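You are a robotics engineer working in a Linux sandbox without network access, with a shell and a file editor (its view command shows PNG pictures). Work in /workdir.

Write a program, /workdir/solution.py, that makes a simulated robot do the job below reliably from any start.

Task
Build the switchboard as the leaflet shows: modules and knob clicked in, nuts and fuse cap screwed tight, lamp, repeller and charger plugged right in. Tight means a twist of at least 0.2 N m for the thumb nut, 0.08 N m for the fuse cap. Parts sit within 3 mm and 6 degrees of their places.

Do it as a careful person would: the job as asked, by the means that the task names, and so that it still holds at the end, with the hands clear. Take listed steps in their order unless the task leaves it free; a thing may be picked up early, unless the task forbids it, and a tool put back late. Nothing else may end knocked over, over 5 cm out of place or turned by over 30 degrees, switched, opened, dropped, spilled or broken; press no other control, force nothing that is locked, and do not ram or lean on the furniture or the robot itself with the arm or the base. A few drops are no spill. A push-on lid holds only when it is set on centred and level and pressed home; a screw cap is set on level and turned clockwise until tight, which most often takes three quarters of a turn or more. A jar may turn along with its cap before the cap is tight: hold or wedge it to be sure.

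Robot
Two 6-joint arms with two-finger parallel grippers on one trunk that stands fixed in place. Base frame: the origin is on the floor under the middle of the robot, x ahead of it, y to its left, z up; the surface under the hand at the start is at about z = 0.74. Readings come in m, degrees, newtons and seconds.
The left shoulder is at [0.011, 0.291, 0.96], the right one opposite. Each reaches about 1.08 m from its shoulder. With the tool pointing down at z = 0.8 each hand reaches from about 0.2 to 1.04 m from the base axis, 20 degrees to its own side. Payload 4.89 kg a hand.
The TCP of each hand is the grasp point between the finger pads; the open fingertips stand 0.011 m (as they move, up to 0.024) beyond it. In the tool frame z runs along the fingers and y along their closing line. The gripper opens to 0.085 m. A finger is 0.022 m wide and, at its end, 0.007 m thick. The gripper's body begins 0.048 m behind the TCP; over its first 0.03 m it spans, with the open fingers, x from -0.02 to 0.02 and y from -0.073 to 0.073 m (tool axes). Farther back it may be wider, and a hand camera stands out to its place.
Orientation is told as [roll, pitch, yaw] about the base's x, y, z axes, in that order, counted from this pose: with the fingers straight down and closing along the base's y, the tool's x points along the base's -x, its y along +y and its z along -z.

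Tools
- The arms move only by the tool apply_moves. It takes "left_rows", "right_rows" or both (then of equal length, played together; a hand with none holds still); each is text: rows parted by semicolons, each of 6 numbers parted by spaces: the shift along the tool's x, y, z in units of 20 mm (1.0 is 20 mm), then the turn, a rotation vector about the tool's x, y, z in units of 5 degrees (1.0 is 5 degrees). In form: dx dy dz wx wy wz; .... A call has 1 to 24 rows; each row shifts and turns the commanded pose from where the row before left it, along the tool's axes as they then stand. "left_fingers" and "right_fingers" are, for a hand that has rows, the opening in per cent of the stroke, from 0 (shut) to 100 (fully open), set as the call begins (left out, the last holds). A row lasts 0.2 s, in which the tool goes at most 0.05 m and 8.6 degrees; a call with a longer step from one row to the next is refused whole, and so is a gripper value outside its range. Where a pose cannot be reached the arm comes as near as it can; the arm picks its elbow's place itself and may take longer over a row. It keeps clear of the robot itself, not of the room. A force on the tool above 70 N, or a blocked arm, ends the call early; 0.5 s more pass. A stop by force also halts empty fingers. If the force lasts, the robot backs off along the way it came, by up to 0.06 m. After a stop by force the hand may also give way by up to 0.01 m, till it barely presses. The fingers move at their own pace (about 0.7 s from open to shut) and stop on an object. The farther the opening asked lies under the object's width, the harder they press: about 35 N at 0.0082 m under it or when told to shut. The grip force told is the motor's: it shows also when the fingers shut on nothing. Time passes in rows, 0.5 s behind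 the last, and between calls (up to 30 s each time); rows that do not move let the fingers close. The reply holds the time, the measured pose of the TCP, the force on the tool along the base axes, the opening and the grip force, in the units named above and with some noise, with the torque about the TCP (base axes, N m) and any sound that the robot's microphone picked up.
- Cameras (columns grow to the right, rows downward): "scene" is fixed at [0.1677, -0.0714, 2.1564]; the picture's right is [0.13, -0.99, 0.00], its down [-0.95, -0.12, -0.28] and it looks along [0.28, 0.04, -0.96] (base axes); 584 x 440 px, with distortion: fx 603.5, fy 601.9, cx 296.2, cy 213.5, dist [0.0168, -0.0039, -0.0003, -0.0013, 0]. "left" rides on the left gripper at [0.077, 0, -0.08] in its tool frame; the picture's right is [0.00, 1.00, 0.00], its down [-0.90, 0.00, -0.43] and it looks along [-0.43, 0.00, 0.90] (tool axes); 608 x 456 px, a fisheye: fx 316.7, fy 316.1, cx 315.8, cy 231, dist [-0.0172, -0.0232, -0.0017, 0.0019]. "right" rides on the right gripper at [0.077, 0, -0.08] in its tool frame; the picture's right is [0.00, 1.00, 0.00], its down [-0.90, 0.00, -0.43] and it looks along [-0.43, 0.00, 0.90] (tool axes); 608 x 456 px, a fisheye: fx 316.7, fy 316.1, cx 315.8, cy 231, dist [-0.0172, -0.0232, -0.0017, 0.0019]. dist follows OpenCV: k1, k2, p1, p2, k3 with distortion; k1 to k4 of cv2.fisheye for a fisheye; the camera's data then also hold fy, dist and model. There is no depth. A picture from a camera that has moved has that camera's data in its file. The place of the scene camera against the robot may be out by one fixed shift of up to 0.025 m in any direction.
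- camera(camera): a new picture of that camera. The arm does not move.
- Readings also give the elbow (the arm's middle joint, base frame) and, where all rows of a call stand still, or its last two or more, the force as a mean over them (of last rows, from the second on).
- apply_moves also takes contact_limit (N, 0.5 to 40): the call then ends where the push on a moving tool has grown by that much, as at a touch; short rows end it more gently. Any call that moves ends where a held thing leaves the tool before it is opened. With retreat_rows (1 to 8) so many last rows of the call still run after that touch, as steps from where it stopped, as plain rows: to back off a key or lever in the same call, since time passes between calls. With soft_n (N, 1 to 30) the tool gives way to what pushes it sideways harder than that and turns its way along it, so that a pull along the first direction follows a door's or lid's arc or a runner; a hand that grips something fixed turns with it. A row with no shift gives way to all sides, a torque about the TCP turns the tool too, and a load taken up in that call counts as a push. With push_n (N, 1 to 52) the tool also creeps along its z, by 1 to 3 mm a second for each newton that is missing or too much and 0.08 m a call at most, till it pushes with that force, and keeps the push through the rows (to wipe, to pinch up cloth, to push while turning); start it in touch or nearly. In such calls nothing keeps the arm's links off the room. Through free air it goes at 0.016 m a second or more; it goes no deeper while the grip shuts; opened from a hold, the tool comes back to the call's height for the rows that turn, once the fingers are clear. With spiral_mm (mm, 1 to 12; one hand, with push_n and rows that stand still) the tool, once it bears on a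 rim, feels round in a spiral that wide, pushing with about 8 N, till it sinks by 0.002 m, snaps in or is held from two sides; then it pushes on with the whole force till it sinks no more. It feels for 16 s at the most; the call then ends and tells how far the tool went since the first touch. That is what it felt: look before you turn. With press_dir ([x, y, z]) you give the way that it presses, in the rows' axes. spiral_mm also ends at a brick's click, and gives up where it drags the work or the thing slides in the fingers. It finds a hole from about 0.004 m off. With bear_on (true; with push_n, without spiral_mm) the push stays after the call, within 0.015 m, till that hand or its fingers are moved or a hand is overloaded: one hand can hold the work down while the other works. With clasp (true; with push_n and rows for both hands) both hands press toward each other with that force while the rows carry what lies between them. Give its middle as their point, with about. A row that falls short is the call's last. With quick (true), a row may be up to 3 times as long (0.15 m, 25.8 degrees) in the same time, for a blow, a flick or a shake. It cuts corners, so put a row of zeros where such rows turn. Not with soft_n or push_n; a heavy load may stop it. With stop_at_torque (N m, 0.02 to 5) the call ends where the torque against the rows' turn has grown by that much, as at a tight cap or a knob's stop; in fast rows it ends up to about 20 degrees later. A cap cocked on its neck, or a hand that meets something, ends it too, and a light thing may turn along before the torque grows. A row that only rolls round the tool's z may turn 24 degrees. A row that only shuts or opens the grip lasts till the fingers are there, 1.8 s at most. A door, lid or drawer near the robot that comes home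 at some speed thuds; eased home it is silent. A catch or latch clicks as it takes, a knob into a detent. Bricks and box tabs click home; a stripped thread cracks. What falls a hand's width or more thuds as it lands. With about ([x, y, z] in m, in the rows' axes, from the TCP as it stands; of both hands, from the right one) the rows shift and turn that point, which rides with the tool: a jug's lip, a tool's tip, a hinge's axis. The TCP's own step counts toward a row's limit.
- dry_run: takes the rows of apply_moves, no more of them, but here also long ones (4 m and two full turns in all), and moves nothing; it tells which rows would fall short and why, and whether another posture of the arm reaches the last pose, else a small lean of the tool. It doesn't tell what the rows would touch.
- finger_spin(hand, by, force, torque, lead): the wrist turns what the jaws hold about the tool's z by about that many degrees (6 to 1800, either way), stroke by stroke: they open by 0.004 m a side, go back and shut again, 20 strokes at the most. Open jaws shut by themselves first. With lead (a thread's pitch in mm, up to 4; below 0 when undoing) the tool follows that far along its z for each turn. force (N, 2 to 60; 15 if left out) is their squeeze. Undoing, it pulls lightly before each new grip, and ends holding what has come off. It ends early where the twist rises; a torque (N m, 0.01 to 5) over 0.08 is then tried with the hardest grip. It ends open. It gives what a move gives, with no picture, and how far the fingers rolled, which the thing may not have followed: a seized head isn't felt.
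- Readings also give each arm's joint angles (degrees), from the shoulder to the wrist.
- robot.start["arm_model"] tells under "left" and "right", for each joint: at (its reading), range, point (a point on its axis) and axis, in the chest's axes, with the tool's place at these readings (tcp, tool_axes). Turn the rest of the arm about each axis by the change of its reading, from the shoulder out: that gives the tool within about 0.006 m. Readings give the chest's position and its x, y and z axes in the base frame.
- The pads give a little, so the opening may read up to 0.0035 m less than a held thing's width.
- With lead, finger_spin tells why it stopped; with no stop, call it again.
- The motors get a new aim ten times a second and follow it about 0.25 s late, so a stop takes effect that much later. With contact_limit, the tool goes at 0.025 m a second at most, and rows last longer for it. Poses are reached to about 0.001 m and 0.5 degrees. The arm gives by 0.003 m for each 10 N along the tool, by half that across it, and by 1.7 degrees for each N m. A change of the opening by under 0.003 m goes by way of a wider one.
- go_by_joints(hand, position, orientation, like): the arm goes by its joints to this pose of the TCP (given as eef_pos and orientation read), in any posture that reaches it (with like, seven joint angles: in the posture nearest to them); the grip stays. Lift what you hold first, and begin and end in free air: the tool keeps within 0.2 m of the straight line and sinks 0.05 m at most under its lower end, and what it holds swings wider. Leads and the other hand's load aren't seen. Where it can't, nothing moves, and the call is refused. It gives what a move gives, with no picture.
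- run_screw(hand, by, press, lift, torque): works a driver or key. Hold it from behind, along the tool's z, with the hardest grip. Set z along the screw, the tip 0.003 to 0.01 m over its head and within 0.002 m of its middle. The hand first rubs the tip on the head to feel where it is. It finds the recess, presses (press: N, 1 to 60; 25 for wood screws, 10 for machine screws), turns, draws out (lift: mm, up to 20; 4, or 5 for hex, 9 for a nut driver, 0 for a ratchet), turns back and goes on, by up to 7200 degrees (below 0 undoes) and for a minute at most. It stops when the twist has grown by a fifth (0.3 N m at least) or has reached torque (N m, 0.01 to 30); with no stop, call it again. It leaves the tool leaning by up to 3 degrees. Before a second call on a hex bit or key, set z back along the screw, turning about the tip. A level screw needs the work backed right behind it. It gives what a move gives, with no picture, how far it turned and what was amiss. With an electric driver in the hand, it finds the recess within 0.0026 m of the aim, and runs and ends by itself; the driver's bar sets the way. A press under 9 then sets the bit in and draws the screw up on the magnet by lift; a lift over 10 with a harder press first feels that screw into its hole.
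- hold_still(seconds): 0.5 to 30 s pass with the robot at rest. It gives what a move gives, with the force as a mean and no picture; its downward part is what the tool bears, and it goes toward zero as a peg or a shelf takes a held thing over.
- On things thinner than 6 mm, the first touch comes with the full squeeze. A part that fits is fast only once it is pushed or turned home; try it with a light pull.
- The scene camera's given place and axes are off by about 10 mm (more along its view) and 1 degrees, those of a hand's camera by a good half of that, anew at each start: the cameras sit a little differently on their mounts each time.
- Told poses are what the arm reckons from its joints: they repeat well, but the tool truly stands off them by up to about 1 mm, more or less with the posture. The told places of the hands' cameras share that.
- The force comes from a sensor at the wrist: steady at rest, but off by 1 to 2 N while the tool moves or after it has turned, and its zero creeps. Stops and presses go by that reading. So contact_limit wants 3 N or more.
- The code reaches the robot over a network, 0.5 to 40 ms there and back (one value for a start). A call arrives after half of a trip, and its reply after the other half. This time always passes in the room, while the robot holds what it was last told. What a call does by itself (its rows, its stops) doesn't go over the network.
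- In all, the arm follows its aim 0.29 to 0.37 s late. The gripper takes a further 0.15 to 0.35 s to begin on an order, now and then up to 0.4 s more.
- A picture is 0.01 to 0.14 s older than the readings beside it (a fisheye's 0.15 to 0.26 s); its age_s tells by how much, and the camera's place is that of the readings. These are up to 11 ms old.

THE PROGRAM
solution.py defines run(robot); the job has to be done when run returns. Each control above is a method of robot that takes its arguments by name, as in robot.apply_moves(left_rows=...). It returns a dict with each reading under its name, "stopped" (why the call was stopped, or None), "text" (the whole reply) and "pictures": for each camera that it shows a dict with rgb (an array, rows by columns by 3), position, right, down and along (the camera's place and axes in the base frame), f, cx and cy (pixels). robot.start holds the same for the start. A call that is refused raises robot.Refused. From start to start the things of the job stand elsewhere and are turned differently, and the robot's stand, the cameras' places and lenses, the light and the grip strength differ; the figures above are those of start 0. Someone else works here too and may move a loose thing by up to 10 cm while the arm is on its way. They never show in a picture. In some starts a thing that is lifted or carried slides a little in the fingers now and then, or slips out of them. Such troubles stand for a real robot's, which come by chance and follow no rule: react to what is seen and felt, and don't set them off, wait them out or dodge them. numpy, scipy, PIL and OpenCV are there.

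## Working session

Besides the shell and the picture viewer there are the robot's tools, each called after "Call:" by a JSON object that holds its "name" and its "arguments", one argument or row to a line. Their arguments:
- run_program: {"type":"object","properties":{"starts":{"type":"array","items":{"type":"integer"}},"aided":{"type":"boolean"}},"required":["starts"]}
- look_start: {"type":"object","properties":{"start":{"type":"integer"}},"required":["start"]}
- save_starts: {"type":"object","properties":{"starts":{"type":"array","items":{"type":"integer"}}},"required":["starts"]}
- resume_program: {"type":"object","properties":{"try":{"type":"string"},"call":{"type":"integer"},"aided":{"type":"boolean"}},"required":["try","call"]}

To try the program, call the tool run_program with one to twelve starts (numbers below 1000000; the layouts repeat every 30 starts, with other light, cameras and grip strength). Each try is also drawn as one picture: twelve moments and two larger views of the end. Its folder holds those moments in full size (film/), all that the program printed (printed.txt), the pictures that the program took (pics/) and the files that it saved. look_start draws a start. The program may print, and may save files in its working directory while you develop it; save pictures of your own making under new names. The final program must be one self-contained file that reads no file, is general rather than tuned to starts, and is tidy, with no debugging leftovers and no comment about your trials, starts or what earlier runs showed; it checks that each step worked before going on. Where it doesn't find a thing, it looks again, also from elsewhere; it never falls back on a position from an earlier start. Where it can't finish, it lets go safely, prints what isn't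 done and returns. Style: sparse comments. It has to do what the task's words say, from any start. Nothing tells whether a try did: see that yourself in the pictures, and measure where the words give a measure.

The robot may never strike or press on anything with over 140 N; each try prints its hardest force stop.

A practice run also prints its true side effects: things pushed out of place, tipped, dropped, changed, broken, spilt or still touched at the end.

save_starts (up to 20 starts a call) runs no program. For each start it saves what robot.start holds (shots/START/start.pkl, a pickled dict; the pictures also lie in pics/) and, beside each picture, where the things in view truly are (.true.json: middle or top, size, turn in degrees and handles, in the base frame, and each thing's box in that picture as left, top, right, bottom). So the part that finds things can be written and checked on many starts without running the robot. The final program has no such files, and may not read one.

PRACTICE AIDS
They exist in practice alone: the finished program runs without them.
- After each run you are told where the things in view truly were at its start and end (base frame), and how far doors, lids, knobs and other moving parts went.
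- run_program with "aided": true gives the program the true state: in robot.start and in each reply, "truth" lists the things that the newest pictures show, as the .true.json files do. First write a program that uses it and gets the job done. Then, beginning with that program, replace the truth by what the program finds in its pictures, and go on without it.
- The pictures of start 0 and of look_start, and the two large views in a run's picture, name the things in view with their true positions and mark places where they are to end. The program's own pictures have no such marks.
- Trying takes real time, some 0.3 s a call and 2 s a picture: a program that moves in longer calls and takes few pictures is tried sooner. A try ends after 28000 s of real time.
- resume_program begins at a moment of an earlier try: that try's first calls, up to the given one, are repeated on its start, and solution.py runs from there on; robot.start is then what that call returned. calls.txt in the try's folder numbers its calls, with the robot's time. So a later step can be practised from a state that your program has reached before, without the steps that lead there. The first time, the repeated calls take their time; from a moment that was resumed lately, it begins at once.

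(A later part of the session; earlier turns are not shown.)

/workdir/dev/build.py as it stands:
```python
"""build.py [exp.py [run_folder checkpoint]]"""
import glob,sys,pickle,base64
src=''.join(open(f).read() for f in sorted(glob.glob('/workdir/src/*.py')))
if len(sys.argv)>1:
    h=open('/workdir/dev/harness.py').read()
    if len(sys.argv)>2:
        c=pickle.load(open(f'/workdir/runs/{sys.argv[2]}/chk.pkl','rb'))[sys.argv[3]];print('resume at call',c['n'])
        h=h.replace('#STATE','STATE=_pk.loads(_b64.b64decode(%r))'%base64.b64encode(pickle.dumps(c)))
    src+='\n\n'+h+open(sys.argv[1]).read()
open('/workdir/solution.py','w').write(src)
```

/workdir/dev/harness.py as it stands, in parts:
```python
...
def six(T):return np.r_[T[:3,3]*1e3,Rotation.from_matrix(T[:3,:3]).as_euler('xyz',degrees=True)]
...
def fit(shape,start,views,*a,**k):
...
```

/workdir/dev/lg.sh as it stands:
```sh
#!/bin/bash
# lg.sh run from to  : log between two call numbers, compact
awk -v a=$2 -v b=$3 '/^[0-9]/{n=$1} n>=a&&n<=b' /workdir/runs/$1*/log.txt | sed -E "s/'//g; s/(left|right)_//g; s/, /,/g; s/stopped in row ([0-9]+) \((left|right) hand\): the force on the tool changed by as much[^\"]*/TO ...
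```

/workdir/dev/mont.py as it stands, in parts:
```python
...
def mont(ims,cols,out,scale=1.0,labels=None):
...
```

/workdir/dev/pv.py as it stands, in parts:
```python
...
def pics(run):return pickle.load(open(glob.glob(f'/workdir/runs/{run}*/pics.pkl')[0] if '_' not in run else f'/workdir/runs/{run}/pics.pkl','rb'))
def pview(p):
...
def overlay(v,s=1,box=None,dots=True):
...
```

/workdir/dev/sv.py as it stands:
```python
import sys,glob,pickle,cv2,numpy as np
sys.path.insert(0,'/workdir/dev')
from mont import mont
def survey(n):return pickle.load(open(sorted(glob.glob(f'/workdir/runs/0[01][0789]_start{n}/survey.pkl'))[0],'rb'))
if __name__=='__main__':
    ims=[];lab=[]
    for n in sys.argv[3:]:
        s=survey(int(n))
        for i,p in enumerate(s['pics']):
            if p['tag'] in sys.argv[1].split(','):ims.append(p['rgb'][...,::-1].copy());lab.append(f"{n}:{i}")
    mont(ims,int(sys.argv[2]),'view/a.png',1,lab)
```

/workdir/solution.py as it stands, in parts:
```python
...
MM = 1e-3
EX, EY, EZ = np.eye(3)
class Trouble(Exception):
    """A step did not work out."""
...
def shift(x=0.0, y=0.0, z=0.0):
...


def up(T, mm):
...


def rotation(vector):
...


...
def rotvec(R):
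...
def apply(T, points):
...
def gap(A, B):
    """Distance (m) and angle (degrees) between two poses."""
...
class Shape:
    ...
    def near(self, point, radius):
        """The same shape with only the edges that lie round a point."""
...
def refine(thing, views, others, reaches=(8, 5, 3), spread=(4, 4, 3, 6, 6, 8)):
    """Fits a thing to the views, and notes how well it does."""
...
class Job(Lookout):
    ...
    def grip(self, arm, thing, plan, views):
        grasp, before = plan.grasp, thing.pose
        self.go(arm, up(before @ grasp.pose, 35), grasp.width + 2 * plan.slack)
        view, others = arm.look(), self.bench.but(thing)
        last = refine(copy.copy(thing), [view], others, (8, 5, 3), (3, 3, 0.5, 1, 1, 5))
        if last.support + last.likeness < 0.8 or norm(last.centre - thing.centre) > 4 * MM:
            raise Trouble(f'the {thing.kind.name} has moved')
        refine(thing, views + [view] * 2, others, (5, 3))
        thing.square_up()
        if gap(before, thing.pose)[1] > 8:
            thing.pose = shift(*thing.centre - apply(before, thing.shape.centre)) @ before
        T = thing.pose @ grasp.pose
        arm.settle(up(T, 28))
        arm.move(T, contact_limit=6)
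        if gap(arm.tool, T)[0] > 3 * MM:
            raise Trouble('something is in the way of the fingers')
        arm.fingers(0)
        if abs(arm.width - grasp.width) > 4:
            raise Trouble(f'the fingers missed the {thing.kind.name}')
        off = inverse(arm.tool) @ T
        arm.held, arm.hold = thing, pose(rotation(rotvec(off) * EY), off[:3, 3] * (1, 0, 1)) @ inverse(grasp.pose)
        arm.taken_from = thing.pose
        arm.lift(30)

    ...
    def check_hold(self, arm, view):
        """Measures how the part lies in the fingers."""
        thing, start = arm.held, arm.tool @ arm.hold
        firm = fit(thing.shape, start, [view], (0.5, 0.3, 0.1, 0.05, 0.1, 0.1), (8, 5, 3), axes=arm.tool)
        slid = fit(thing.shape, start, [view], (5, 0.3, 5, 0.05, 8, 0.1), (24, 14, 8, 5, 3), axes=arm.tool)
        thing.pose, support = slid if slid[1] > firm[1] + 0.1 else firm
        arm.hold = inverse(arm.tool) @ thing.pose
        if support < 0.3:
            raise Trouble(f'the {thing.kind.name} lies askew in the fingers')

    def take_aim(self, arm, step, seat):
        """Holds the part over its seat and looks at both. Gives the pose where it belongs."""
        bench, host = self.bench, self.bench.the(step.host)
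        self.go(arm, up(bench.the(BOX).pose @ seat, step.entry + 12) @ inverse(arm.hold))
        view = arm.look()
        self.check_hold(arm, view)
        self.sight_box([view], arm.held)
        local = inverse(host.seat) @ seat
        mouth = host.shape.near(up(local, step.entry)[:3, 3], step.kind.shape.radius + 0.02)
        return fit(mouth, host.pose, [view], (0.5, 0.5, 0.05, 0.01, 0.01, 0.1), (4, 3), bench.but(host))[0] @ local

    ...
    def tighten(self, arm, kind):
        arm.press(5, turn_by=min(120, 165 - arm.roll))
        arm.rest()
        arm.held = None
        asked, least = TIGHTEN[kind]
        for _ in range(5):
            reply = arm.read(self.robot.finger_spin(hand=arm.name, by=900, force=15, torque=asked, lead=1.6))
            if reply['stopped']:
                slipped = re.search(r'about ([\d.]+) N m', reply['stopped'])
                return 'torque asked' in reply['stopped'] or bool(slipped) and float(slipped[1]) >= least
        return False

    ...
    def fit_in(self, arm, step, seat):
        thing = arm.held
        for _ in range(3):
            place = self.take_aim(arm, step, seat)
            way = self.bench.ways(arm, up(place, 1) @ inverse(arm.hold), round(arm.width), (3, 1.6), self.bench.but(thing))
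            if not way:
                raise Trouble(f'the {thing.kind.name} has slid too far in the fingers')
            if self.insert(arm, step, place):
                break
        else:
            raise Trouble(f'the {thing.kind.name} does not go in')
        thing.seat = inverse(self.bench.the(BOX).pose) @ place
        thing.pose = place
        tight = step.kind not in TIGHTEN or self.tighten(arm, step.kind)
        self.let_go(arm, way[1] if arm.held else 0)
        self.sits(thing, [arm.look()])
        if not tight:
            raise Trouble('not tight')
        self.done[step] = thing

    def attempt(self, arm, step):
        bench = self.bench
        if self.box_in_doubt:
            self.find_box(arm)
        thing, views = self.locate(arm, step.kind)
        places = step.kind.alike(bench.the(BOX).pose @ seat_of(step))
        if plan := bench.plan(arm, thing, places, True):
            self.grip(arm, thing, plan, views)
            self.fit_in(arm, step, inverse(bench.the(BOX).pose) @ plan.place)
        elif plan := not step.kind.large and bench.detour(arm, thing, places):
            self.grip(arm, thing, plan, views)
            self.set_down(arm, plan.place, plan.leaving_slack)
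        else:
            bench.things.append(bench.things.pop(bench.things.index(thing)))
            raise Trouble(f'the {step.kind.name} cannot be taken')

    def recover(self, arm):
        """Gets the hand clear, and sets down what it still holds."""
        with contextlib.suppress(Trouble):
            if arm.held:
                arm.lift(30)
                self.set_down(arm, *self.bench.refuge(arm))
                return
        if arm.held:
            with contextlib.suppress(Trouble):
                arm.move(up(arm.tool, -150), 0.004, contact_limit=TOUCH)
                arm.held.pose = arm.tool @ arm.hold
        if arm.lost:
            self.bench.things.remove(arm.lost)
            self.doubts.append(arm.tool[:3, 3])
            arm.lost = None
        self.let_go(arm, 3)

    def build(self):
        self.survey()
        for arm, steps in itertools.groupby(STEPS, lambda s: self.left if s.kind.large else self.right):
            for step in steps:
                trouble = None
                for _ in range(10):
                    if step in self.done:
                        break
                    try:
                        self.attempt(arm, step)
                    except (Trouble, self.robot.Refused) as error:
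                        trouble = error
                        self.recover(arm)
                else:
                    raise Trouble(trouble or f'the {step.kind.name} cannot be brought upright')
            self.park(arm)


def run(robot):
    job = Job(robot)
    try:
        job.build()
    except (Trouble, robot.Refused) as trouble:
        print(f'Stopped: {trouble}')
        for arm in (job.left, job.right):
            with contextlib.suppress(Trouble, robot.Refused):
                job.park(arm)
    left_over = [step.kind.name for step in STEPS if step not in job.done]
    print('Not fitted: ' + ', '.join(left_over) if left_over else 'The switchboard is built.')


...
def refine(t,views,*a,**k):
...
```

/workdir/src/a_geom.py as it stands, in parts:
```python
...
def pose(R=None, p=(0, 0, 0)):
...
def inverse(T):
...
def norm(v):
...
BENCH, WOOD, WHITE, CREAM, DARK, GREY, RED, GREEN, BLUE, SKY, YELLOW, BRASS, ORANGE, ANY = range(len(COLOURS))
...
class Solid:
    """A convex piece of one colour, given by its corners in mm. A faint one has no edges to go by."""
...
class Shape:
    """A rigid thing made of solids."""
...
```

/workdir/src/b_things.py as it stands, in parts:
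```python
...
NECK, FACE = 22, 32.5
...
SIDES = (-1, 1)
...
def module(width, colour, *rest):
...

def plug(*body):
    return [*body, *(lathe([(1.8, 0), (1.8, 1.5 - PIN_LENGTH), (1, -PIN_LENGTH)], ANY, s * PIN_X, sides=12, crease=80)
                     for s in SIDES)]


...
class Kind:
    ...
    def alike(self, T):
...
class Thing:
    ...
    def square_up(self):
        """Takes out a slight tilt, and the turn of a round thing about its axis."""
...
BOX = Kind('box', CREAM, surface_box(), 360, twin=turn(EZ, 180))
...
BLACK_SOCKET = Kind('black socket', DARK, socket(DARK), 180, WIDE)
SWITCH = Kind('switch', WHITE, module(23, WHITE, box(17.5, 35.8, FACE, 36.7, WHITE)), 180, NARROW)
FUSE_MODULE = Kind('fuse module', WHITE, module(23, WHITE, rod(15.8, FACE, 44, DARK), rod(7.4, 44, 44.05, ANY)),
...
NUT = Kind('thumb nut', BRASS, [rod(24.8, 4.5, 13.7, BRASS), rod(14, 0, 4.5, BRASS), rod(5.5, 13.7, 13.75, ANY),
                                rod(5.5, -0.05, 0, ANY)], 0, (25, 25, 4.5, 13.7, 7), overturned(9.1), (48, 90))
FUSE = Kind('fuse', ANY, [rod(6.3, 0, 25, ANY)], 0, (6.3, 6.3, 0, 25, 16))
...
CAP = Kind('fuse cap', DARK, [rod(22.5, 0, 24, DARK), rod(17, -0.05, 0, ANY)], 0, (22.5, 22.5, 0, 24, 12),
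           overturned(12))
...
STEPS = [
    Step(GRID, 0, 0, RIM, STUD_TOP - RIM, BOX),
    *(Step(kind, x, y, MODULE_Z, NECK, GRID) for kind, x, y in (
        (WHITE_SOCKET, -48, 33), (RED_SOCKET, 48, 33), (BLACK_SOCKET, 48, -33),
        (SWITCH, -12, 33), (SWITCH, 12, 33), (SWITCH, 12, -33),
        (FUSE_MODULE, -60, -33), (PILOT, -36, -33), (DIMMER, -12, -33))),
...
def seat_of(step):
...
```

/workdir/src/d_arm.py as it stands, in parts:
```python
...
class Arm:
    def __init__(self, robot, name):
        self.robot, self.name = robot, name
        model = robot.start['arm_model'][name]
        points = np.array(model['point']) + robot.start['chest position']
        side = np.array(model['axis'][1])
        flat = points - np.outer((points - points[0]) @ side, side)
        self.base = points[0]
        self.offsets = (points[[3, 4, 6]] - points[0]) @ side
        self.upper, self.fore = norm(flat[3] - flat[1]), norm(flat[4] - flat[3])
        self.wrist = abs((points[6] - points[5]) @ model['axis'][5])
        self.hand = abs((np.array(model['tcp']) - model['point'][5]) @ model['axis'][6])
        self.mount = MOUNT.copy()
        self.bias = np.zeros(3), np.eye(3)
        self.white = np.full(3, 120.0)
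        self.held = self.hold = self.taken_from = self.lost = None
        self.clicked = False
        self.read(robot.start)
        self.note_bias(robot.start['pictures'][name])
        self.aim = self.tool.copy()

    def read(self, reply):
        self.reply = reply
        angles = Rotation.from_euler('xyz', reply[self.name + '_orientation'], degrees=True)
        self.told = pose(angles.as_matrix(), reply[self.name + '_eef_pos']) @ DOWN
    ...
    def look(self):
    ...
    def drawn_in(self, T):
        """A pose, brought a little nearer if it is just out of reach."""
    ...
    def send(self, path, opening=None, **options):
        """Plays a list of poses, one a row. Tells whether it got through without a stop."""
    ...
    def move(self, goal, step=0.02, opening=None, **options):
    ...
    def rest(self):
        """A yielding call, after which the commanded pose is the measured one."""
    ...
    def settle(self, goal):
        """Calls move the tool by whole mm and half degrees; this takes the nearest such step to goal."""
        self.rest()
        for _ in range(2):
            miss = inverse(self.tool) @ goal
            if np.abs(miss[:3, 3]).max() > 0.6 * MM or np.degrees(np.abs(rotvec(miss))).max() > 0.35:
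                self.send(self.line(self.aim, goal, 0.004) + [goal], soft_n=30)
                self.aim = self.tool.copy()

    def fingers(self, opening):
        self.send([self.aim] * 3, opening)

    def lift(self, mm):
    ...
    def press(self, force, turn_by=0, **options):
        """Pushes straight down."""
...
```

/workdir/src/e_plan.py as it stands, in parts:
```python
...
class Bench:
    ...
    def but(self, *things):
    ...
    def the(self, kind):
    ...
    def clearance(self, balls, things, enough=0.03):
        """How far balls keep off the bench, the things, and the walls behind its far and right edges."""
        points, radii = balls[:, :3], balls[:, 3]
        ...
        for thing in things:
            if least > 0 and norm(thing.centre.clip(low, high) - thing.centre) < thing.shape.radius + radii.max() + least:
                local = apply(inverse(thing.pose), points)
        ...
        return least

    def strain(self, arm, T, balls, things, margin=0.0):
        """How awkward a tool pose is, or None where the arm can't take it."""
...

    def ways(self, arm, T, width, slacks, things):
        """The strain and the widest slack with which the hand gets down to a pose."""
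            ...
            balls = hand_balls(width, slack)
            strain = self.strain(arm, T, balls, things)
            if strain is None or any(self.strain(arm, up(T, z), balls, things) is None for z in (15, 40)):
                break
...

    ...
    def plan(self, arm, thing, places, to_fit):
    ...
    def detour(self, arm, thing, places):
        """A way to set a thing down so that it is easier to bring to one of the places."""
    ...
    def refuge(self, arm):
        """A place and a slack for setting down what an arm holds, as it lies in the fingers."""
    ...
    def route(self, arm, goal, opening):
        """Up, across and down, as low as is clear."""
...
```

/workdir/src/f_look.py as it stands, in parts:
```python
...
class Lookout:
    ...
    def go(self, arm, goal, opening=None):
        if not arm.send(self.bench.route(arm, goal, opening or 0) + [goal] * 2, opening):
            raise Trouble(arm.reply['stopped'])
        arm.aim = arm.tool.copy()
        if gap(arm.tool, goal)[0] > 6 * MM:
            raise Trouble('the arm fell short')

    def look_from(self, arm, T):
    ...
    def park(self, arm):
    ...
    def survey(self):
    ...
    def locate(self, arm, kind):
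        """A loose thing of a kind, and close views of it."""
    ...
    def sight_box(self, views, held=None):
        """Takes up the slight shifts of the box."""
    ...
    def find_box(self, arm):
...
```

```bash
cd /workdir && cat dev/lib.py dev/dims.py && cat > dev/t8.py <<'E'
from pv import *
P=pics(sys.argv[1]);ims=[];lab=[]
box=eval(sys.argv[3])
for a in sys.argv[4:]:
    i=int(a.strip('n'));v=pview(P[i]);s=608/(box[2]-box[0]);ims.append(overlay(v,s,box,dots='n' not in a));lab.append(a)
mont(ims,int(sys.argv[2]),'view/a.png',1,lab)
E
python dev/t8.py 023_start11 2 "(220,200,410,350)" 39 39n 43 43n
```

```text
import os;os.environ.setdefault('OMP_NUM_THREADS','1');os.environ.setdefault('OPENBLAS_NUM_THREADS','1')
import glob,pickle,sys,time
sys.path.insert(0,'/workdir/dev')
for _f in sorted(glob.glob('/workdir/src/*.py')):exec(compile(open(_f).read(),_f,'exec'))
from mont import mont
from sv import survey as load_survey
cv2.setNumThreads(1)
np.set_printoptions(precision=2,suppress=True,linewidth=170)
class FakeArm:
    def __init__(s,name,mount=None):s.name=name;s.mount=MOUNT.copy() if mount is None else mount.copy();s.white=np.array([120.,125,105])
def mkview(p,arm):
    u,_,v=np.linalg.svd(np.array([p['right'],p['down'],p['along']]).T)
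    arm.tool=pose(u@v,p['position'])@inverse(MOUNT);arm.width=p.get('width',85.3);w=View(p,arm);w.tag=p.get('tag');return w
def load(n,cal=True):
    s=load_survey(n);A={k:FakeArm(k) for k in('left','right')}
    if cal:
        c=pickle.load(open('/workdir/dev/cal.pkl','rb'))[n]
        for k in A:A[k].mount,A[k].white=c[k]
    return [mkview(p,A[p['arm']]) for p in s['pics']],A,s['truth']
def gam(i,g=0.7):return (255*(i/255.)**g).astype(np.uint8)
def draw(v,sh,T,n=400,pad=1.2,dots=True):
    idx,ac,col=sh.outline(apply(inverse(T),v.eye));uv=v.project(apply(T,sh.edges[idx,:3]))
    m=(uv.min(0)+uv.max(0))/2;s=n/((uv.max(0)-uv.min(0)).max()*pad+6)
    A=np.array([[s,0,n/2-s*m[0]],[0,s,n/2-s*m[1]]]);im=gam(cv2.warpAffine(v.rgb[...,::-1].copy(),A,(n,n),flags=cv2.INTER_CUBIC))
    for p in uv if dots else []:cv2.circle(im,tuple(int(v) for v in np.round(16*(A@[*p,1]))),10,(255,0,255),-1,cv2.LINE_AA,4)
    return im
def at(x,y,z,yaw):return shift(x,y,z)@turn(EZ,yaw)
def six(T):return np.r_[T[:3,3]*1e3,Rotation.from_matrix(T[:3,:3]).as_euler('xyz',degrees=True)]
def pmap(f,xs):
    import multiprocessing as mp
    with mp.get_context('fork').Pool(2) as p:return p.map(f,xs,1)
import functools as _ft;print=_ft.partial(print,flush=True)
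def ortho(v,c,w,h,res,grid=0):
    u,t=np.meshgrid((np.arange(w)-w/2)*res,(np.arange(h)-h/2)*res)
    uv=v.project(np.array(c)+u[...,None]*-EY-t[...,None]*EX);im=gam((sample(v.rgb,uv)*(.3+.7*sample(v.free,uv)[...,None]))[...,::-1].astype(np.uint8)).copy()
    if grid:
        for x in np.arange(0,1.3,grid):
            r=int(round(h/2-(x-c[0])/res))
            if 0<=r<h:im[r,::5]=(255,255,0);cv2.putText(im,'%.0f'%(x*1e3),(0,r),0,.4,(0,0,255))
        for y in np.arange(-1,1,grid):
            r=int(round(w/2-(y-c[1])/res))
            if 0<=r<w:im[::5,r]=(255,255,0);cv2.putText(im,'%.0f'%(y*1e3),(r-14,h-3),0,.35,(0,0,255))
    return im
def room(tr):
    return [np.array(t['centre']) for t in tr if t['name']=='fuse module'][0]*[1,1,0]-[.603,-.243,0]
PAL=np.array([(90,110,90),(30,60,100),(255,255,255),(170,220,240),(0,0,0),(160,130,130),(0,0,255),(0,200,0),(255,0,0),(255,220,100),(0,255,255),(0,170,200),(0,120,255),(255,0,255)],np.uint8)
def classes(v):
    w=v.votes(v.image);c=w[...,:ANY].argmax(-1);c[w[...,:ANY].max(-1)<.2]=ANY;return PAL[c]
KN={k.name:k for k in list(globals().values()) if isinstance(k,Kind)}
def found(n):return [Thing(KN[a],T) for a,T in pickle.load(open('/workdir/dev/found.pkl','rb'))[n]]
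def state(run,name='end'):
    S=pickle.load(open(f'/workdir/runs/{run}/chk.pkl','rb'))[name]
    class Rb:start=S['start']
    j=Job(Rb)
    for n,d in S['things']:t=Thing(KN[n],d['pose']);vars(t).update(d);j.bench.things.append(t)
    j.bench.low,j.bench.high=S['lim']
    for a in(j.left,j.right):d,h=S['arms'][a.name];vars(a).update(d);a.held=None if h is None else j.bench.things[h]
    return j
from lib import *
if not hasattr(View,'agreement'):View.agreement=lambda s,p,c:1
def dims(f,D,items,free=None,reaches=(5,4,3,3,3),spread=(3,3,3,3,3,3),sway=(.3,.08),dsig=1.,he=(1e-5,1e-5)):
    """items: dict(T,views). Schur-eliminates poses and per-view sway."""
    free=free or list(D);bb=lambda D:np.array([[s.low,s.high] for s in f(D)]);b0=bb(D)
    dB=[(bb({**D,k:D[k]+.01})-b0)/.01 for k in free];nD=len(free)
    for reach in reaches:
        sh=Shape(f(D));lo=np.array([s.low for s in sh.solids]);hi=np.array([s.high for s in sh.solids]);P=[]
        for it in items:
            T=it['T'];c=apply(T,sh.centre);N=12+6*len(it['views']);Js=[];es=[]
            for i,v in enumerate(it['views']):
                e=Edges(v,sh,T,reach,it.get('others',()))
                if not e.count:continue
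                J=np.zeros((e.count,nD+N));ow=sh.owner[e.index];u=(sh.edges[e.index,:3]-lo[ow])/(hi-lo)[ow]
                for k,d in enumerate(dB):J[:,k]=np.sum((d[ow,0]*(1-u)+d[ow,1]*u)*(e.slope@T[:3,:3]),1)
                J[:,nD:nD+3]=J[:,nD+6+6*i:nD+9+6*i]=e.slope;J[:,nD+3:nD+6]=J[:,nD+9+6*i:nD+12+6*i]=np.cross(e.points-c,e.slope);J[:,-6:-3]=-e.slope@v.tool[:3,:3];J[:,-3:]=-np.cross(e.points-v.tool[:3,3],e.slope)@v.tool[:3,:3];Js.append(J);es.append(e)
            sp=it.get('spread',spread)
            pr=1/np.r_[np.array(sp[:3])*MM,np.radians(sp[3:]),([sway[0]*MM]*3+[np.radians(sway[1])]*3)*len(it['views']),[he[0]*MM]*3,[np.radians(he[1])]*3]**2
            P.append(dict(J=np.concatenate(Js),pr=pr,x=np.zeros(N),c=c,**{n:np.concatenate([getattr(e,n) for e in es]) for n in('offset','strength','length')}))
        xd=np.zeros(nD)
        for blur in np.geomspace(reach/2,.6,8):
            S=np.eye(nD)/dsig**2*len(items);g=np.zeros(nD)
            for p in P:
                J=p['J'];pull=p['strength']*np.exp(-.5*((p['offset']-(J@np.r_[xd,p['x']])[:,None])/blur)**2);hold=pull.sum(1)+1e-9;w=hold/(hold+.25)*p['length']/(2*blur**2)
                H=J.T@(J*w[:,None]);b=J.T@(w*(pull*p['offset']).sum(1)/hold);Hi=np.linalg.inv(H[nD:,nD:]+np.diag(p['pr']));p['k']=Hi,H[nD:,:nD],b[nD:]
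                S+=H[:nD,:nD]-H[:nD,nD:]@Hi@H[nD:,:nD];g+=b[:nD]-H[:nD,nD:]@Hi@b[nD:];p['sup']=p['length']@pull.max(1)/p['length'].sum()
            xd=np.linalg.solve(S,g)
            for p in P:Hi,B,b=p['k'];p['x']=Hi@(b-B@xd)
        for k,v in zip(free,xd):D[k]+=v
        for it,p in zip(items,P):it['T']=shift(*p['x'][:3])@about(p['c'],pose(rotation(p['x'][3:6])))@it['T'];it['sup']=p['sup'];it['sway']=p['x'][6:].reshape(-1,6)*([1e3]*3+[57.3]*3)
    print({k:round(float(D[k]),2) for k in free},'support %.3f'%np.mean([p['sup'] for p in P]))
    return Shape(f(D))
```

View /workdir/view/a.png

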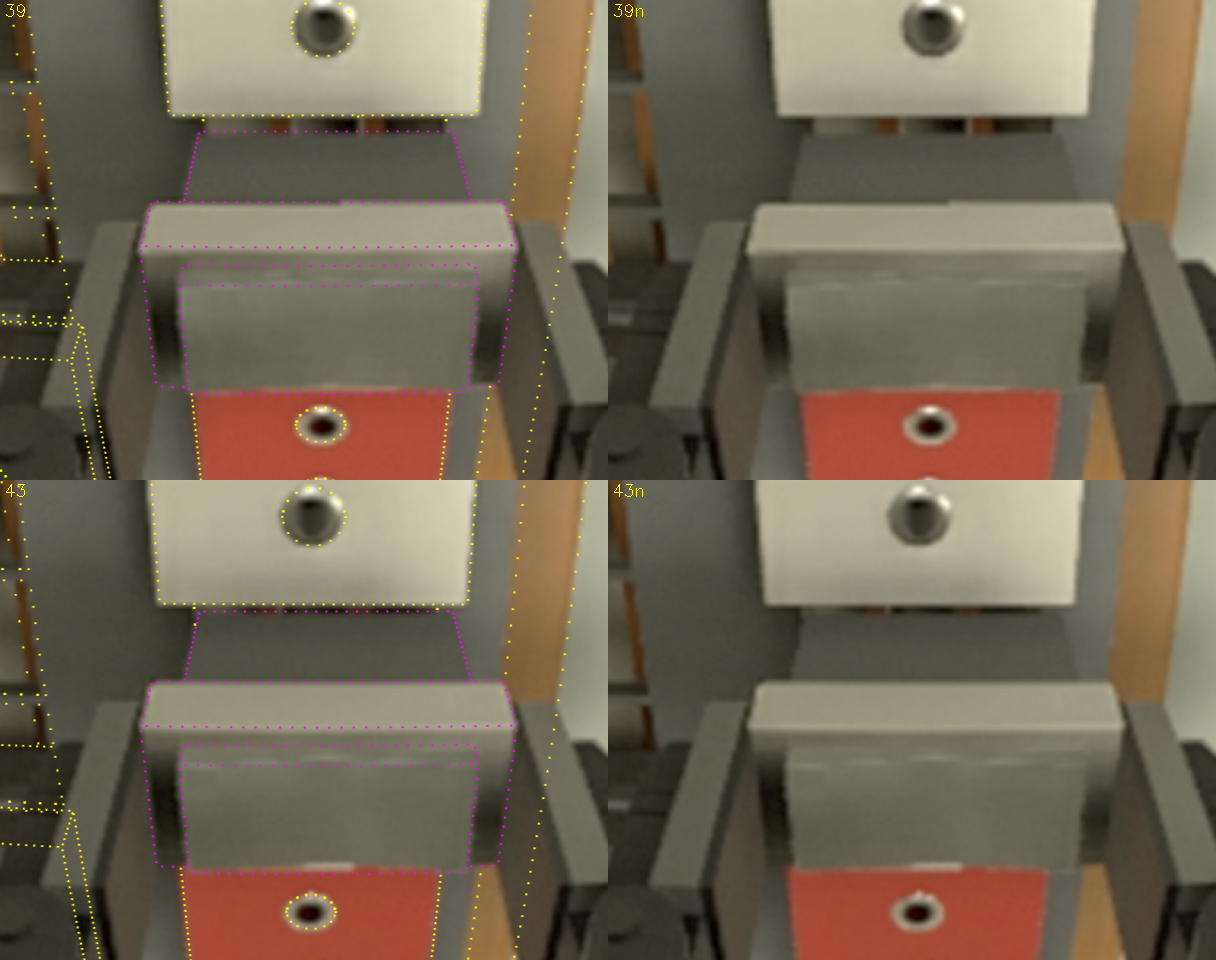

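```bash
cd /workdir && cat > dev/t9.py <<'E'
from pv import *
from dims import dims
import re
def f(D):
    return module(23,WHITE,*[Solid([(sx*D['w']/2,s*y,z) for sx in SIDES for y,z in ((0,FACE),(0,D['m']),(D['l'],D['e']),(D['l'],FACE))],WHITE) for s in SIDES])
items=[]
for run in('023_start11','023_start6'):
    P=pics(run)
    for m in re.finditer(r'refine grip switch \[(\d+), (\d+), (\d+), \d+\]',open(f'runs/{run}/log.txt').read()):
        V=[pview(P[int(i)]) for i in m.groups()];t=min((t for t in V[2].things if t.kind is SWITCH),key=lambda t:norm(t.centre-V[2].tool[:3,3]))
        items.append((t,V))
print(len(items))
for m,e,l,w in [(36.7,36.7,17.9,17.5),(35.3,36.7,17.9,17.5),(35.7,37.3,17.9,17.5),(35.3,37.3,17.9,17.5),(36,37.7,17.9,17.5),(35.7,37.3,17.5,17),(35.7,37.3,18,18),(35,37.7,17.9,17.5),(34.7,36.7,17.9,17.5)]:
    sh=Shape(f(dict(m=m,e=e,l=l,w=w)))
    R=[fit(sh,t.pose,V,(2,2,2,2,2,2),(4,3,3)) for t,V in items]
    out=[]
    P=pics('023_start11')
    for i in(39,47,52,64,68,72,77):
        v=pview(P[i]);T,s=fit(sh,v.held.pose,[v],(5,.3,5,.05,8,.1),(24,14,8,5,3),axes=v.tool);ax=pose(v.tool[:3,:3],v.held.pose[:3,3]);out.append(np.r_[six(inverse(ax)@T@inverse(v.held.pose)@ax),s])
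    print(m,e,l,w,np.mean([r[1] for r in R]).round(3),np.mean(out,0),np.std(out,0)[[0,2,4]])
E
python dev/t9.py
```

```text
12
36.7 36.7 17.9 17.5 0.719 [-1.58 -0.66  3.03 -0.01  0.93  0.02  0.53] [0.47 1.18 1.13]
35.3 36.7 17.9 17.5 0.71 [ 0.14 -0.21  0.42 -0.01  1.19  0.03  0.56] [0.91 0.73 1.29]
35.7 37.3 17.9 17.5 0.717 [-0.45 -0.29  1.46 -0.01  1.07  0.02  0.53] [0.98 0.88 1.74]
35.3 37.3 17.9 17.5 0.712 [-0.12 -0.25  0.94 -0.01  1.29  0.02  0.54] [0.94 1.18 1.44]
36 37.7 17.9 17.5 0.713 [-1.55 -0.55  2.94 -0.    0.82  0.01  0.51] [0.65 1.31 1.01]
35.7 37.3 17.5 17 0.706 [-0.44 -0.39  1.44 -0.02  1.21  0.02  0.54] [1.06 1.07 1.39]
35.7 37.3 18 18 0.704 [-0.81 -0.34  2.21 -0.01  1.29  0.02  0.52] [1.12 1.13 1.76]
35 37.7 17.9 17.5 0.705 [-0.3  -0.18  0.58 -0.    0.52  0.01  0.51] [0.44 0.75 0.4 ]
34.7 36.7 17.9 17.5 0.703 [ 0.27 -0.18  0.16 -0.01  1.11  0.04  0.57] [0.87 0.55 1.33]
```

```bash
cd /workdir && grep -nE "pic (34|47|72|82)$" runs/023_start11/log.txt | cut -c1-40; for n in $(grep -E "pic (34|82)$" runs/023_start11/log.txt | cut -d' ' -f1); do dev/lg.sh 023_start11 $n $((n+6)) 250; echo; done
```

```text
218:125 camera {'camera': 'right'} pic 3
326:190 camera {'camera': 'right'} pic 4
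527:315 camera {'camera': 'right'} pic 7
624:369 camera {'camera': 'right'} pic 8
125 pic 34
# fit check_hold [34] -0.1 -0.2 -0.2 -0.0 0.2 0.1 s0.69
# fit check_hold [34] 0.2 -0.2 -0.6 -0.0 0.6 0.1 s0.70
# fit sight_box [34] 0.1 -0.1 -0.2 0.0 -0.0 0.0 s0.76
# fit take_aim [34] -0.1 -1.7 -0.0 0.0 -0.0 0.1 s0.74
126 t244 r {soft_n: 30,rows: 1} p[807. -21.6 856.8] o[0.0,-0.2,101.9] F[0.1,-0.1,-0.4] w46.7 g37.7 
# at -0.3 -2.3 34.9 0.1 0.1 -0.4
127 t245 r {soft_n: 30,rows: 4} p[807.1 -24. 846.8] o[0.0,-0.2,102.5] F[-0.6,0.1,-0.3] w46.7 g37.2 
# at 0.1 0.1 24.9 0.1 0.1 0.2
128 t247 r {contact_limit: 4,rows: 10} p[807.2 -23.9 844. ] o[-0.1,-0.1,102.5] F[0.7,-0.4,1.7] w46.7 g37.0 ["TOUCH4"]
# at -0.1 0.1 22.1 0.2 0.2 0.2
129 t251 r {push_n: 8,spiral_mm: 4,rows: 5} p[806.6 -22.5 821.8] o[-0.1,-0.9,101.8] F[0.7,-0.1,0.8] w46.7 g37.4 [went: [-0.0003,0.0016,-0.0219],heard: snap,stopped in row 5 (right hand): it sank and bears again,or is held from two sides;RESET]
# at 0.1 -2.0 -0.1 -0.6 0.2 -0.5
130 t253 r {push_n: 24,rows: 5} p[806.7 -22.5 821.8] o[-0.2,-0.9,101.8] F[-5.1,-2.7,24.1] w46.7 g37.4 
# at -0.0 -2.0 -0.1 -0.6 0.3 -0.5
# insert True clicked -0.0 -2.0 -0.1 -0.6 0.3 -0.5
131 t254 r {soft_n: 30,rows: 1} p[806.7 -22.5 821.8] o[-0.2,-0.9,101.8] F[-5.4,-1.9,23.9] w46.7 g37.7 

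369 pic 82
# fit check_hold [82] -0.5 0.2 0.0 -0.0 0.1 0.1 s0.69
# fit check_hold [82] -0.7 0.2 0.4 -0.0 0.4 0.1 s0.70
# fit sight_box [82] 0.6 0.1 -0.9 -0.0 0.0 -0.0 s0.63
# fit take_aim [82] 0.0 0.1 -0.0 0.0 -0.0 0.1 s0.79
370 t719 r {soft_n: 30,rows: 1} p[699.2 -46.3 858.5] o[0.1,0.2,12.6] F[0.2,0.1,-0.4] w46.0 g38.1 
# at -0.4 -0.0 35.6 0.2 -0.0 0.2
371 t721 r {soft_n: 30,rows: 4} p[699.3 -46.1 848.1] o[0.1,0.2,12.1] F[0.3,0.2,-0.3] w46.0 g37.9 
# at -0.3 0.2 25.2 0.2 -0.0 -0.3
372 t722 r {contact_limit: 4,rows: 10} p[699.6 -46.1 842.4] o[0.1,0.2,12.1] F[-0.6,-0.4,-0.6] w46.0 g36.9 ["TOUCH5"]
# at -0.0 0.1 19.5 0.2 -0.0 -0.3
373 t732 r {push_n: 8,spiral_mm: 4,rows: 5} p[701. -47. 822.4] o[0.1,0.6,12.2] F[-1.0,-0.3,-0.1] w46.0 g37.3 [went: [0.0015,-0.0011,-0.0063],heard: snap,stopped in row 5 (right hand): it sank and bears again,or is held from two sides;RESET]
# at 0.8 -1.0 -0.5 0.2 0.4 -0.2
374 t734 r {push_n: 24,rows: 5} p[700.9 -46.9 821.3] o[-0.1,0.5,12.2] F[-6.9,-3.6,24.1] w46.0 g37.5 
# at 0.8 -1.0 -1.6 0.0 0.3 -0.2
# insert True clicked 0.8 -1.0 -1.6 0.0 0.3 -0.2
375 t735 r {soft_n: 30,rows: 1} p[701. -46.9 821.3] o[-0.1,0.5,12.2] F[-6.4,-3.3,24.5] w46.0 g37.7 
```

```bash
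cd /workdir && python - <<'E'
import re
def sub(f,a,b):
    s=open(f).read();assert s.count(a)==1,(f,a,s.count(a));open(f,'w').write(s.replace(a,b))
sub('src/b_things.py',"""def plug(*body):""","""def rocker():
    return [Solid([(sx * 8.75, s * y, z) for sx in SIDES for y, z in ((0, FACE), (0, 35.2), (17.9, 36.7), (17.9, FACE))],
                  WHITE) for s in SIDES]


def plug(*body):""")
sub('src/b_things.py',"box(17.5, 35.8, FACE, 36.7, WHITE))","*rocker())")
sub('src/d_arm.py',"""        self.aim = self.tool.copy()
        if not self.move(self.drawn_in(up(self.aim, mm)), 0.008):
            raise Trouble(self.reply['stopped'])
""","""        self.aim = self.tool.copy()
        if not self.move(self.drawn_in(up(self.aim, mm)), 0.008):
            raise Trouble(self.reply['stopped'])
        self.aim = self.tool.copy()
""")
sub('src/f_look.py',"""        if not arm.send(self.bench.route(arm, goal, opening or 0) + [goal] * 2, opening):
            raise Trouble(arm.reply['stopped'])
        arm.aim = arm.tool.copy()
        if gap(arm.tool, goal)[0] > 6 * MM:
            raise Trouble('the arm fell short')
""","""        for _ in range(2):
            if not arm.send(self.bench.route(arm, goal, opening or 0) + [goal] * 2, opening):
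                raise Trouble(arm.reply['stopped'])
            arm.aim = arm.tool.copy()
            if gap(arm.tool, goal)[0] < 6 * MM:
                return
        raise Trouble('the arm fell short')
""")
sub('src/e_plan.py',"""    def ways(self, arm, T, width, slacks, things):""","""    def ways(self, arm, T, width, slacks, things, margin=0.0):""")
sub('src/e_plan.py',"""            strain = self.strain(arm, T, balls, things)
            if strain is None or any(self.strain(arm, up(T, z), balls, things) is None for z in (15, 40)):""","""            strain = self.strain(arm, T, balls, things, margin)
            if strain is None or any(self.strain(arm, up(T, z), balls, things, margin) is None for z in (15, 40)):""")
sub('src/e_plan.py',"if least > 0 and norm(thing","if least > -2 * MM and norm(thing")
E
cat > src/g_job.py <<'E'


# ---------------------------------------------------------------- the job

TIGHTEN = {NUT: (0.32, 0.25), CAP: (0.18, 0.12)}  # N m: the twist to ask for, and the least that will do
TOUCH, FEEL, HOME = 4, 8, 24  # N


def begun(thing, place):
    """Whether a thing already stands in its seat, however deep."""
    turned = gap(thing.pose, place)[1] if thing.kind.period else thing.tilt
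    return norm((thing.pose - place)[:2, 3]) < 2.5 * MM and turned < 8


class Job(Lookout):
    def __init__(self, robot):
        super().__init__(robot)
        self.done = {}

    def grip(self, arm, thing, plan, views):
        grasp, before = plan.grasp, thing.pose
        self.go(arm, up(before @ grasp.pose, 35), grasp.width + 2 * plan.slack)
        view, others = arm.look(), self.bench.but(thing)
        last = refine(copy.copy(thing), [view], others, (8, 5, 3), (3, 3, 0.5, 1, 1, 5))
        if last.support + max(last.likeness, 0) / 3 < 0.33 or norm(last.centre - thing.centre) > 4 * MM:
            raise Trouble(f'the {thing.kind.name} has moved')
        refine(thing, views + [view] * 2, others, (5, 3))
        thing.square_up()
        if gap(before, thing.pose)[1] > 8:
            thing.pose = shift(*thing.centre - apply(before, thing.shape.centre)) @ before
        T = thing.pose @ grasp.pose
        arm.settle(up(T, 28))
        arm.move(T, contact_limit=6)
        if gap(arm.tool, T)[0] > 3 * MM:
            raise Trouble('something is in the way of the fingers')
        arm.fingers(0)
        if abs(arm.width - grasp.width) > 4:
            raise Trouble(f'the fingers missed the {thing.kind.name}')
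        off = inverse(arm.tool) @ T
        arm.held, arm.hold = thing, pose(rotation(rotvec(off) * EY), off[:3, 3] * (1, 0, 1)) @ inverse(grasp.pose)
        arm.taken_from = thing.pose

    def let_go(self, arm, slack):
        arm.held = None
        arm.fingers(arm.width + 2 * slack)
        arm.rest()
        arm.lift(55)

    def set_down(self, arm, place, slack):
        thing = arm.held
        arm.lift(30)
        self.go(arm, up(place, 15) @ inverse(arm.hold))
        arm.move(up(arm.aim, -22), 0.003, contact_limit=3.5)
        thing.pose = arm.tool @ arm.hold
        self.let_go(arm, slack)

    def check_hold(self, arm, view):
        """Measures how the part lies in the fingers: as it was taken, sunk a little, or slid any way."""
        thing, start = arm.held, arm.tool @ arm.hold
        firm = fit(thing.shape, start, [view], (0.4, 0.3, 0.1, 0.05, 0.1, 0.1), (8, 5, 3), axes=arm.tool)
        sunk = fit(thing.shape, start, [view], (0.1, 0.1, 5, 0.1, 0.1, 0.1), (14, 8, 5, 3))
        slid = fit(thing.shape, start, [view], (5, 0.3, 5, 0.05, 8, 0.1), (24, 14, 8, 5, 3), axes=arm.tool)
        (thing.pose, support), _ = max((firm, 0), (sunk, 0.025), (slid, 0.1), key=lambda f: f[0][1] - f[1])
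        arm.hold = inverse(arm.tool) @ thing.pose
        if support < 0.3:
            raise Trouble(f'the {thing.kind.name} lies askew in the fingers')

    def take_aim(self, arm, step, seat):
        """Holds the part over its seat and looks at both. Gives the pose where it belongs."""
        bench, host = self.bench, self.bench.the(step.host)
        arm.lift(30)
        self.go(arm, up(bench.the(BOX).pose @ seat, step.entry + 12) @ inverse(arm.hold))
        view = arm.look()
        self.check_hold(arm, view)
        self.sight_box([view], arm.held)
        local = inverse(host.seat) @ seat
        mouth = host.shape.near(up(local, step.entry)[:3, 3], step.kind.shape.radius + 0.02)
        seen, _ = fit(mouth, host.pose, [view], (0.5, 0.5, 0.05, 0.01, 0.01, 0.1), (4, 3), bench.but(host))
        play = ((seen - host.pose) @ local)[:2, 3].clip(-0.7 * MM, 0.7 * MM)
        return shift(*play) @ host.pose @ local

    def insert(self, arm, step, place):
        """Lowers the part and feels it into its seat. Tells whether it has entered."""
        def height():
            return 0 if arm.clicked else (arm.tool @ arm.hold - place)[2, 3] / MM

        arm.settle(up(place, step.entry + 5) @ inverse(arm.hold))
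        arm.move(up(arm.aim, -step.entry - 9), 0.003, contact_limit=TOUCH)
        if height() > 2.5:
            arm.press(FEEL, spiral_mm=4)
        return height() < (4 if step.kind.large else step.entry - 2)

    def bring_in(self, arm, step, seat):
        thing = arm.held
        for _ in range(3):
            place = self.take_aim(arm, step, seat)
            if not self.bench.ways(arm, up(place, 2) @ inverse(arm.hold), round(arm.width), [1], self.bench.but(thing), -MM):
                raise Trouble(f'the {thing.kind.name} has slid too far in the fingers')
            if self.insert(arm, step, place):
                return
        raise Trouble(f'the {thing.kind.name} does not go in')

    def tighten(self, arm, kind):
        arm.press(5, turn_by=min(120, 165 - arm.roll))
        arm.rest()
        arm.held = None
        asked, least = TIGHTEN[kind]
        for _ in range(5):
            reply = arm.read(self.robot.finger_spin(hand=arm.name, by=900, force=15, torque=asked, lead=1.6))
            if reply['stopped']:
                slipped = re.search(r'about ([\d.]+) N m', reply['stopped'])
                return 'torque asked' in reply['stopped'] or bool(slipped) and float(slipped[1]) >= least
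        return False

    def make_fast(self, arm, kind):
        """Pushes or screws home a part that has entered its seat. Tells whether that felt right."""
        if kind.large or kind in TIGHTEN:
            arm.press(FEEL)
            return kind.large or self.tighten(arm, kind)
        if kind is not FUSE:
            arm.press(HOME)
            if not arm.clicked:
                arm.press(HOME + 8)
        return True

    def sits(self, thing, views):
        """Whether the views show a thing right down in its seat."""
        seen = refine(copy.copy(thing), views, self.bench.but(thing), (12, 8, 5, 3), (0.5, 0.5, 4, 1, 1, 1))
        return seen.support > 0.3 and norm(seen.centre - thing.centre) < 2.5 * MM and seen.tilt < 5

    def fit_in(self, arm, step, plan):
        thing, case = arm.held, self.bench.the(BOX)
        seat = min(step.kind.alike(seat_of(step)), key=lambda T: gap(case.pose @ T, plan.place)[1])
        arm.clicked = False
        if not begun(thing, case.pose @ seat):
            self.bring_in(arm, step, seat)
        fast = self.make_fast(arm, step.kind)
        thing.pose = case.pose @ seat
        self.let_go(arm, plan.leaving_slack if arm.held else 0)
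        view = arm.look()
        self.sight_box([view], thing)
        thing.pose = case.pose @ seat
        if not (self.sits(thing, [view]) and fast):
            raise Trouble(f'the {thing.kind.name} is not fast in its seat')
        thing.seat, self.done[step] = seat, thing

    def attempt(self, arm, step):
        bench = self.bench
        if self.box_in_doubt:
            self.find_box(arm)
        thing, views = self.locate(arm, step.kind)
        places = step.kind.alike(bench.the(BOX).pose @ seat_of(step))
        if any(begun(thing, place) for place in places):
            places = [thing.pose]
        if plan := bench.plan(arm, thing, places, True):
            self.grip(arm, thing, plan, views)
            self.fit_in(arm, step, plan)
        elif plan := not step.kind.large and bench.detour(arm, thing, places):
            self.grip(arm, thing, plan, views)
            self.set_down(arm, plan.place, plan.leaving_slack)
        else:
            bench.things.append(bench.things.pop(bench.things.index(thing)))
            raise Trouble(f'the {step.kind.name} cannot be taken')

    def recover(self, arm):
        """Gets the hand clear, and sets down what it still holds."""
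        with contextlib.suppress(Trouble):
            if arm.held:
                self.set_down(arm, *self.bench.refuge(arm))
                return
        if arm.held:
            with contextlib.suppress(Trouble):
                arm.move(up(arm.tool, -150), 0.004, contact_limit=TOUCH)
                arm.held.pose = arm.tool @ arm.hold
        if arm.lost:
            self.bench.things.remove(arm.lost)
            self.doubts += [arm.tool[:3, 3], arm.taken_from[:3, 3]]
            arm.lost = None
        self.let_go(arm, 3)

    def carry_out(self, arm, step):
        trouble = f'the {step.kind.name} cannot be brought upright'
        for _ in range(8):
            try:
                self.attempt(arm, step)
            except (Trouble, self.robot.Refused) as error:
                trouble = error
                self.recover(arm)
            if step in self.done:
                return
        raise Trouble(trouble)

    def build(self):
        self.survey()
        for arm, steps in itertools.groupby(STEPS, lambda s: self.left if s.kind.large else self.right):
            for step in steps:
                if step not in self.done:
                    self.carry_out(arm, step)
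            self.park(arm)


def run(robot):
    job = Job(robot)
    try:
        job.build()
    except (Trouble, robot.Refused) as trouble:
        print(f'Stopped: {trouble}')
        for arm in (job.left, job.right):
            with contextlib.suppress(Trouble, robot.Refused):
                job.park(arm)
    left_over = [step.kind.name for step in STEPS if step not in job.done]
    print('Not fitted: ' + ', '.join(left_over) if left_over else 'The switchboard is built.')
E
python dev/build.py dev/e0.py && python -c "import ast;ast.parse(open('solution.py').read())"
```

```text
(no output)
```

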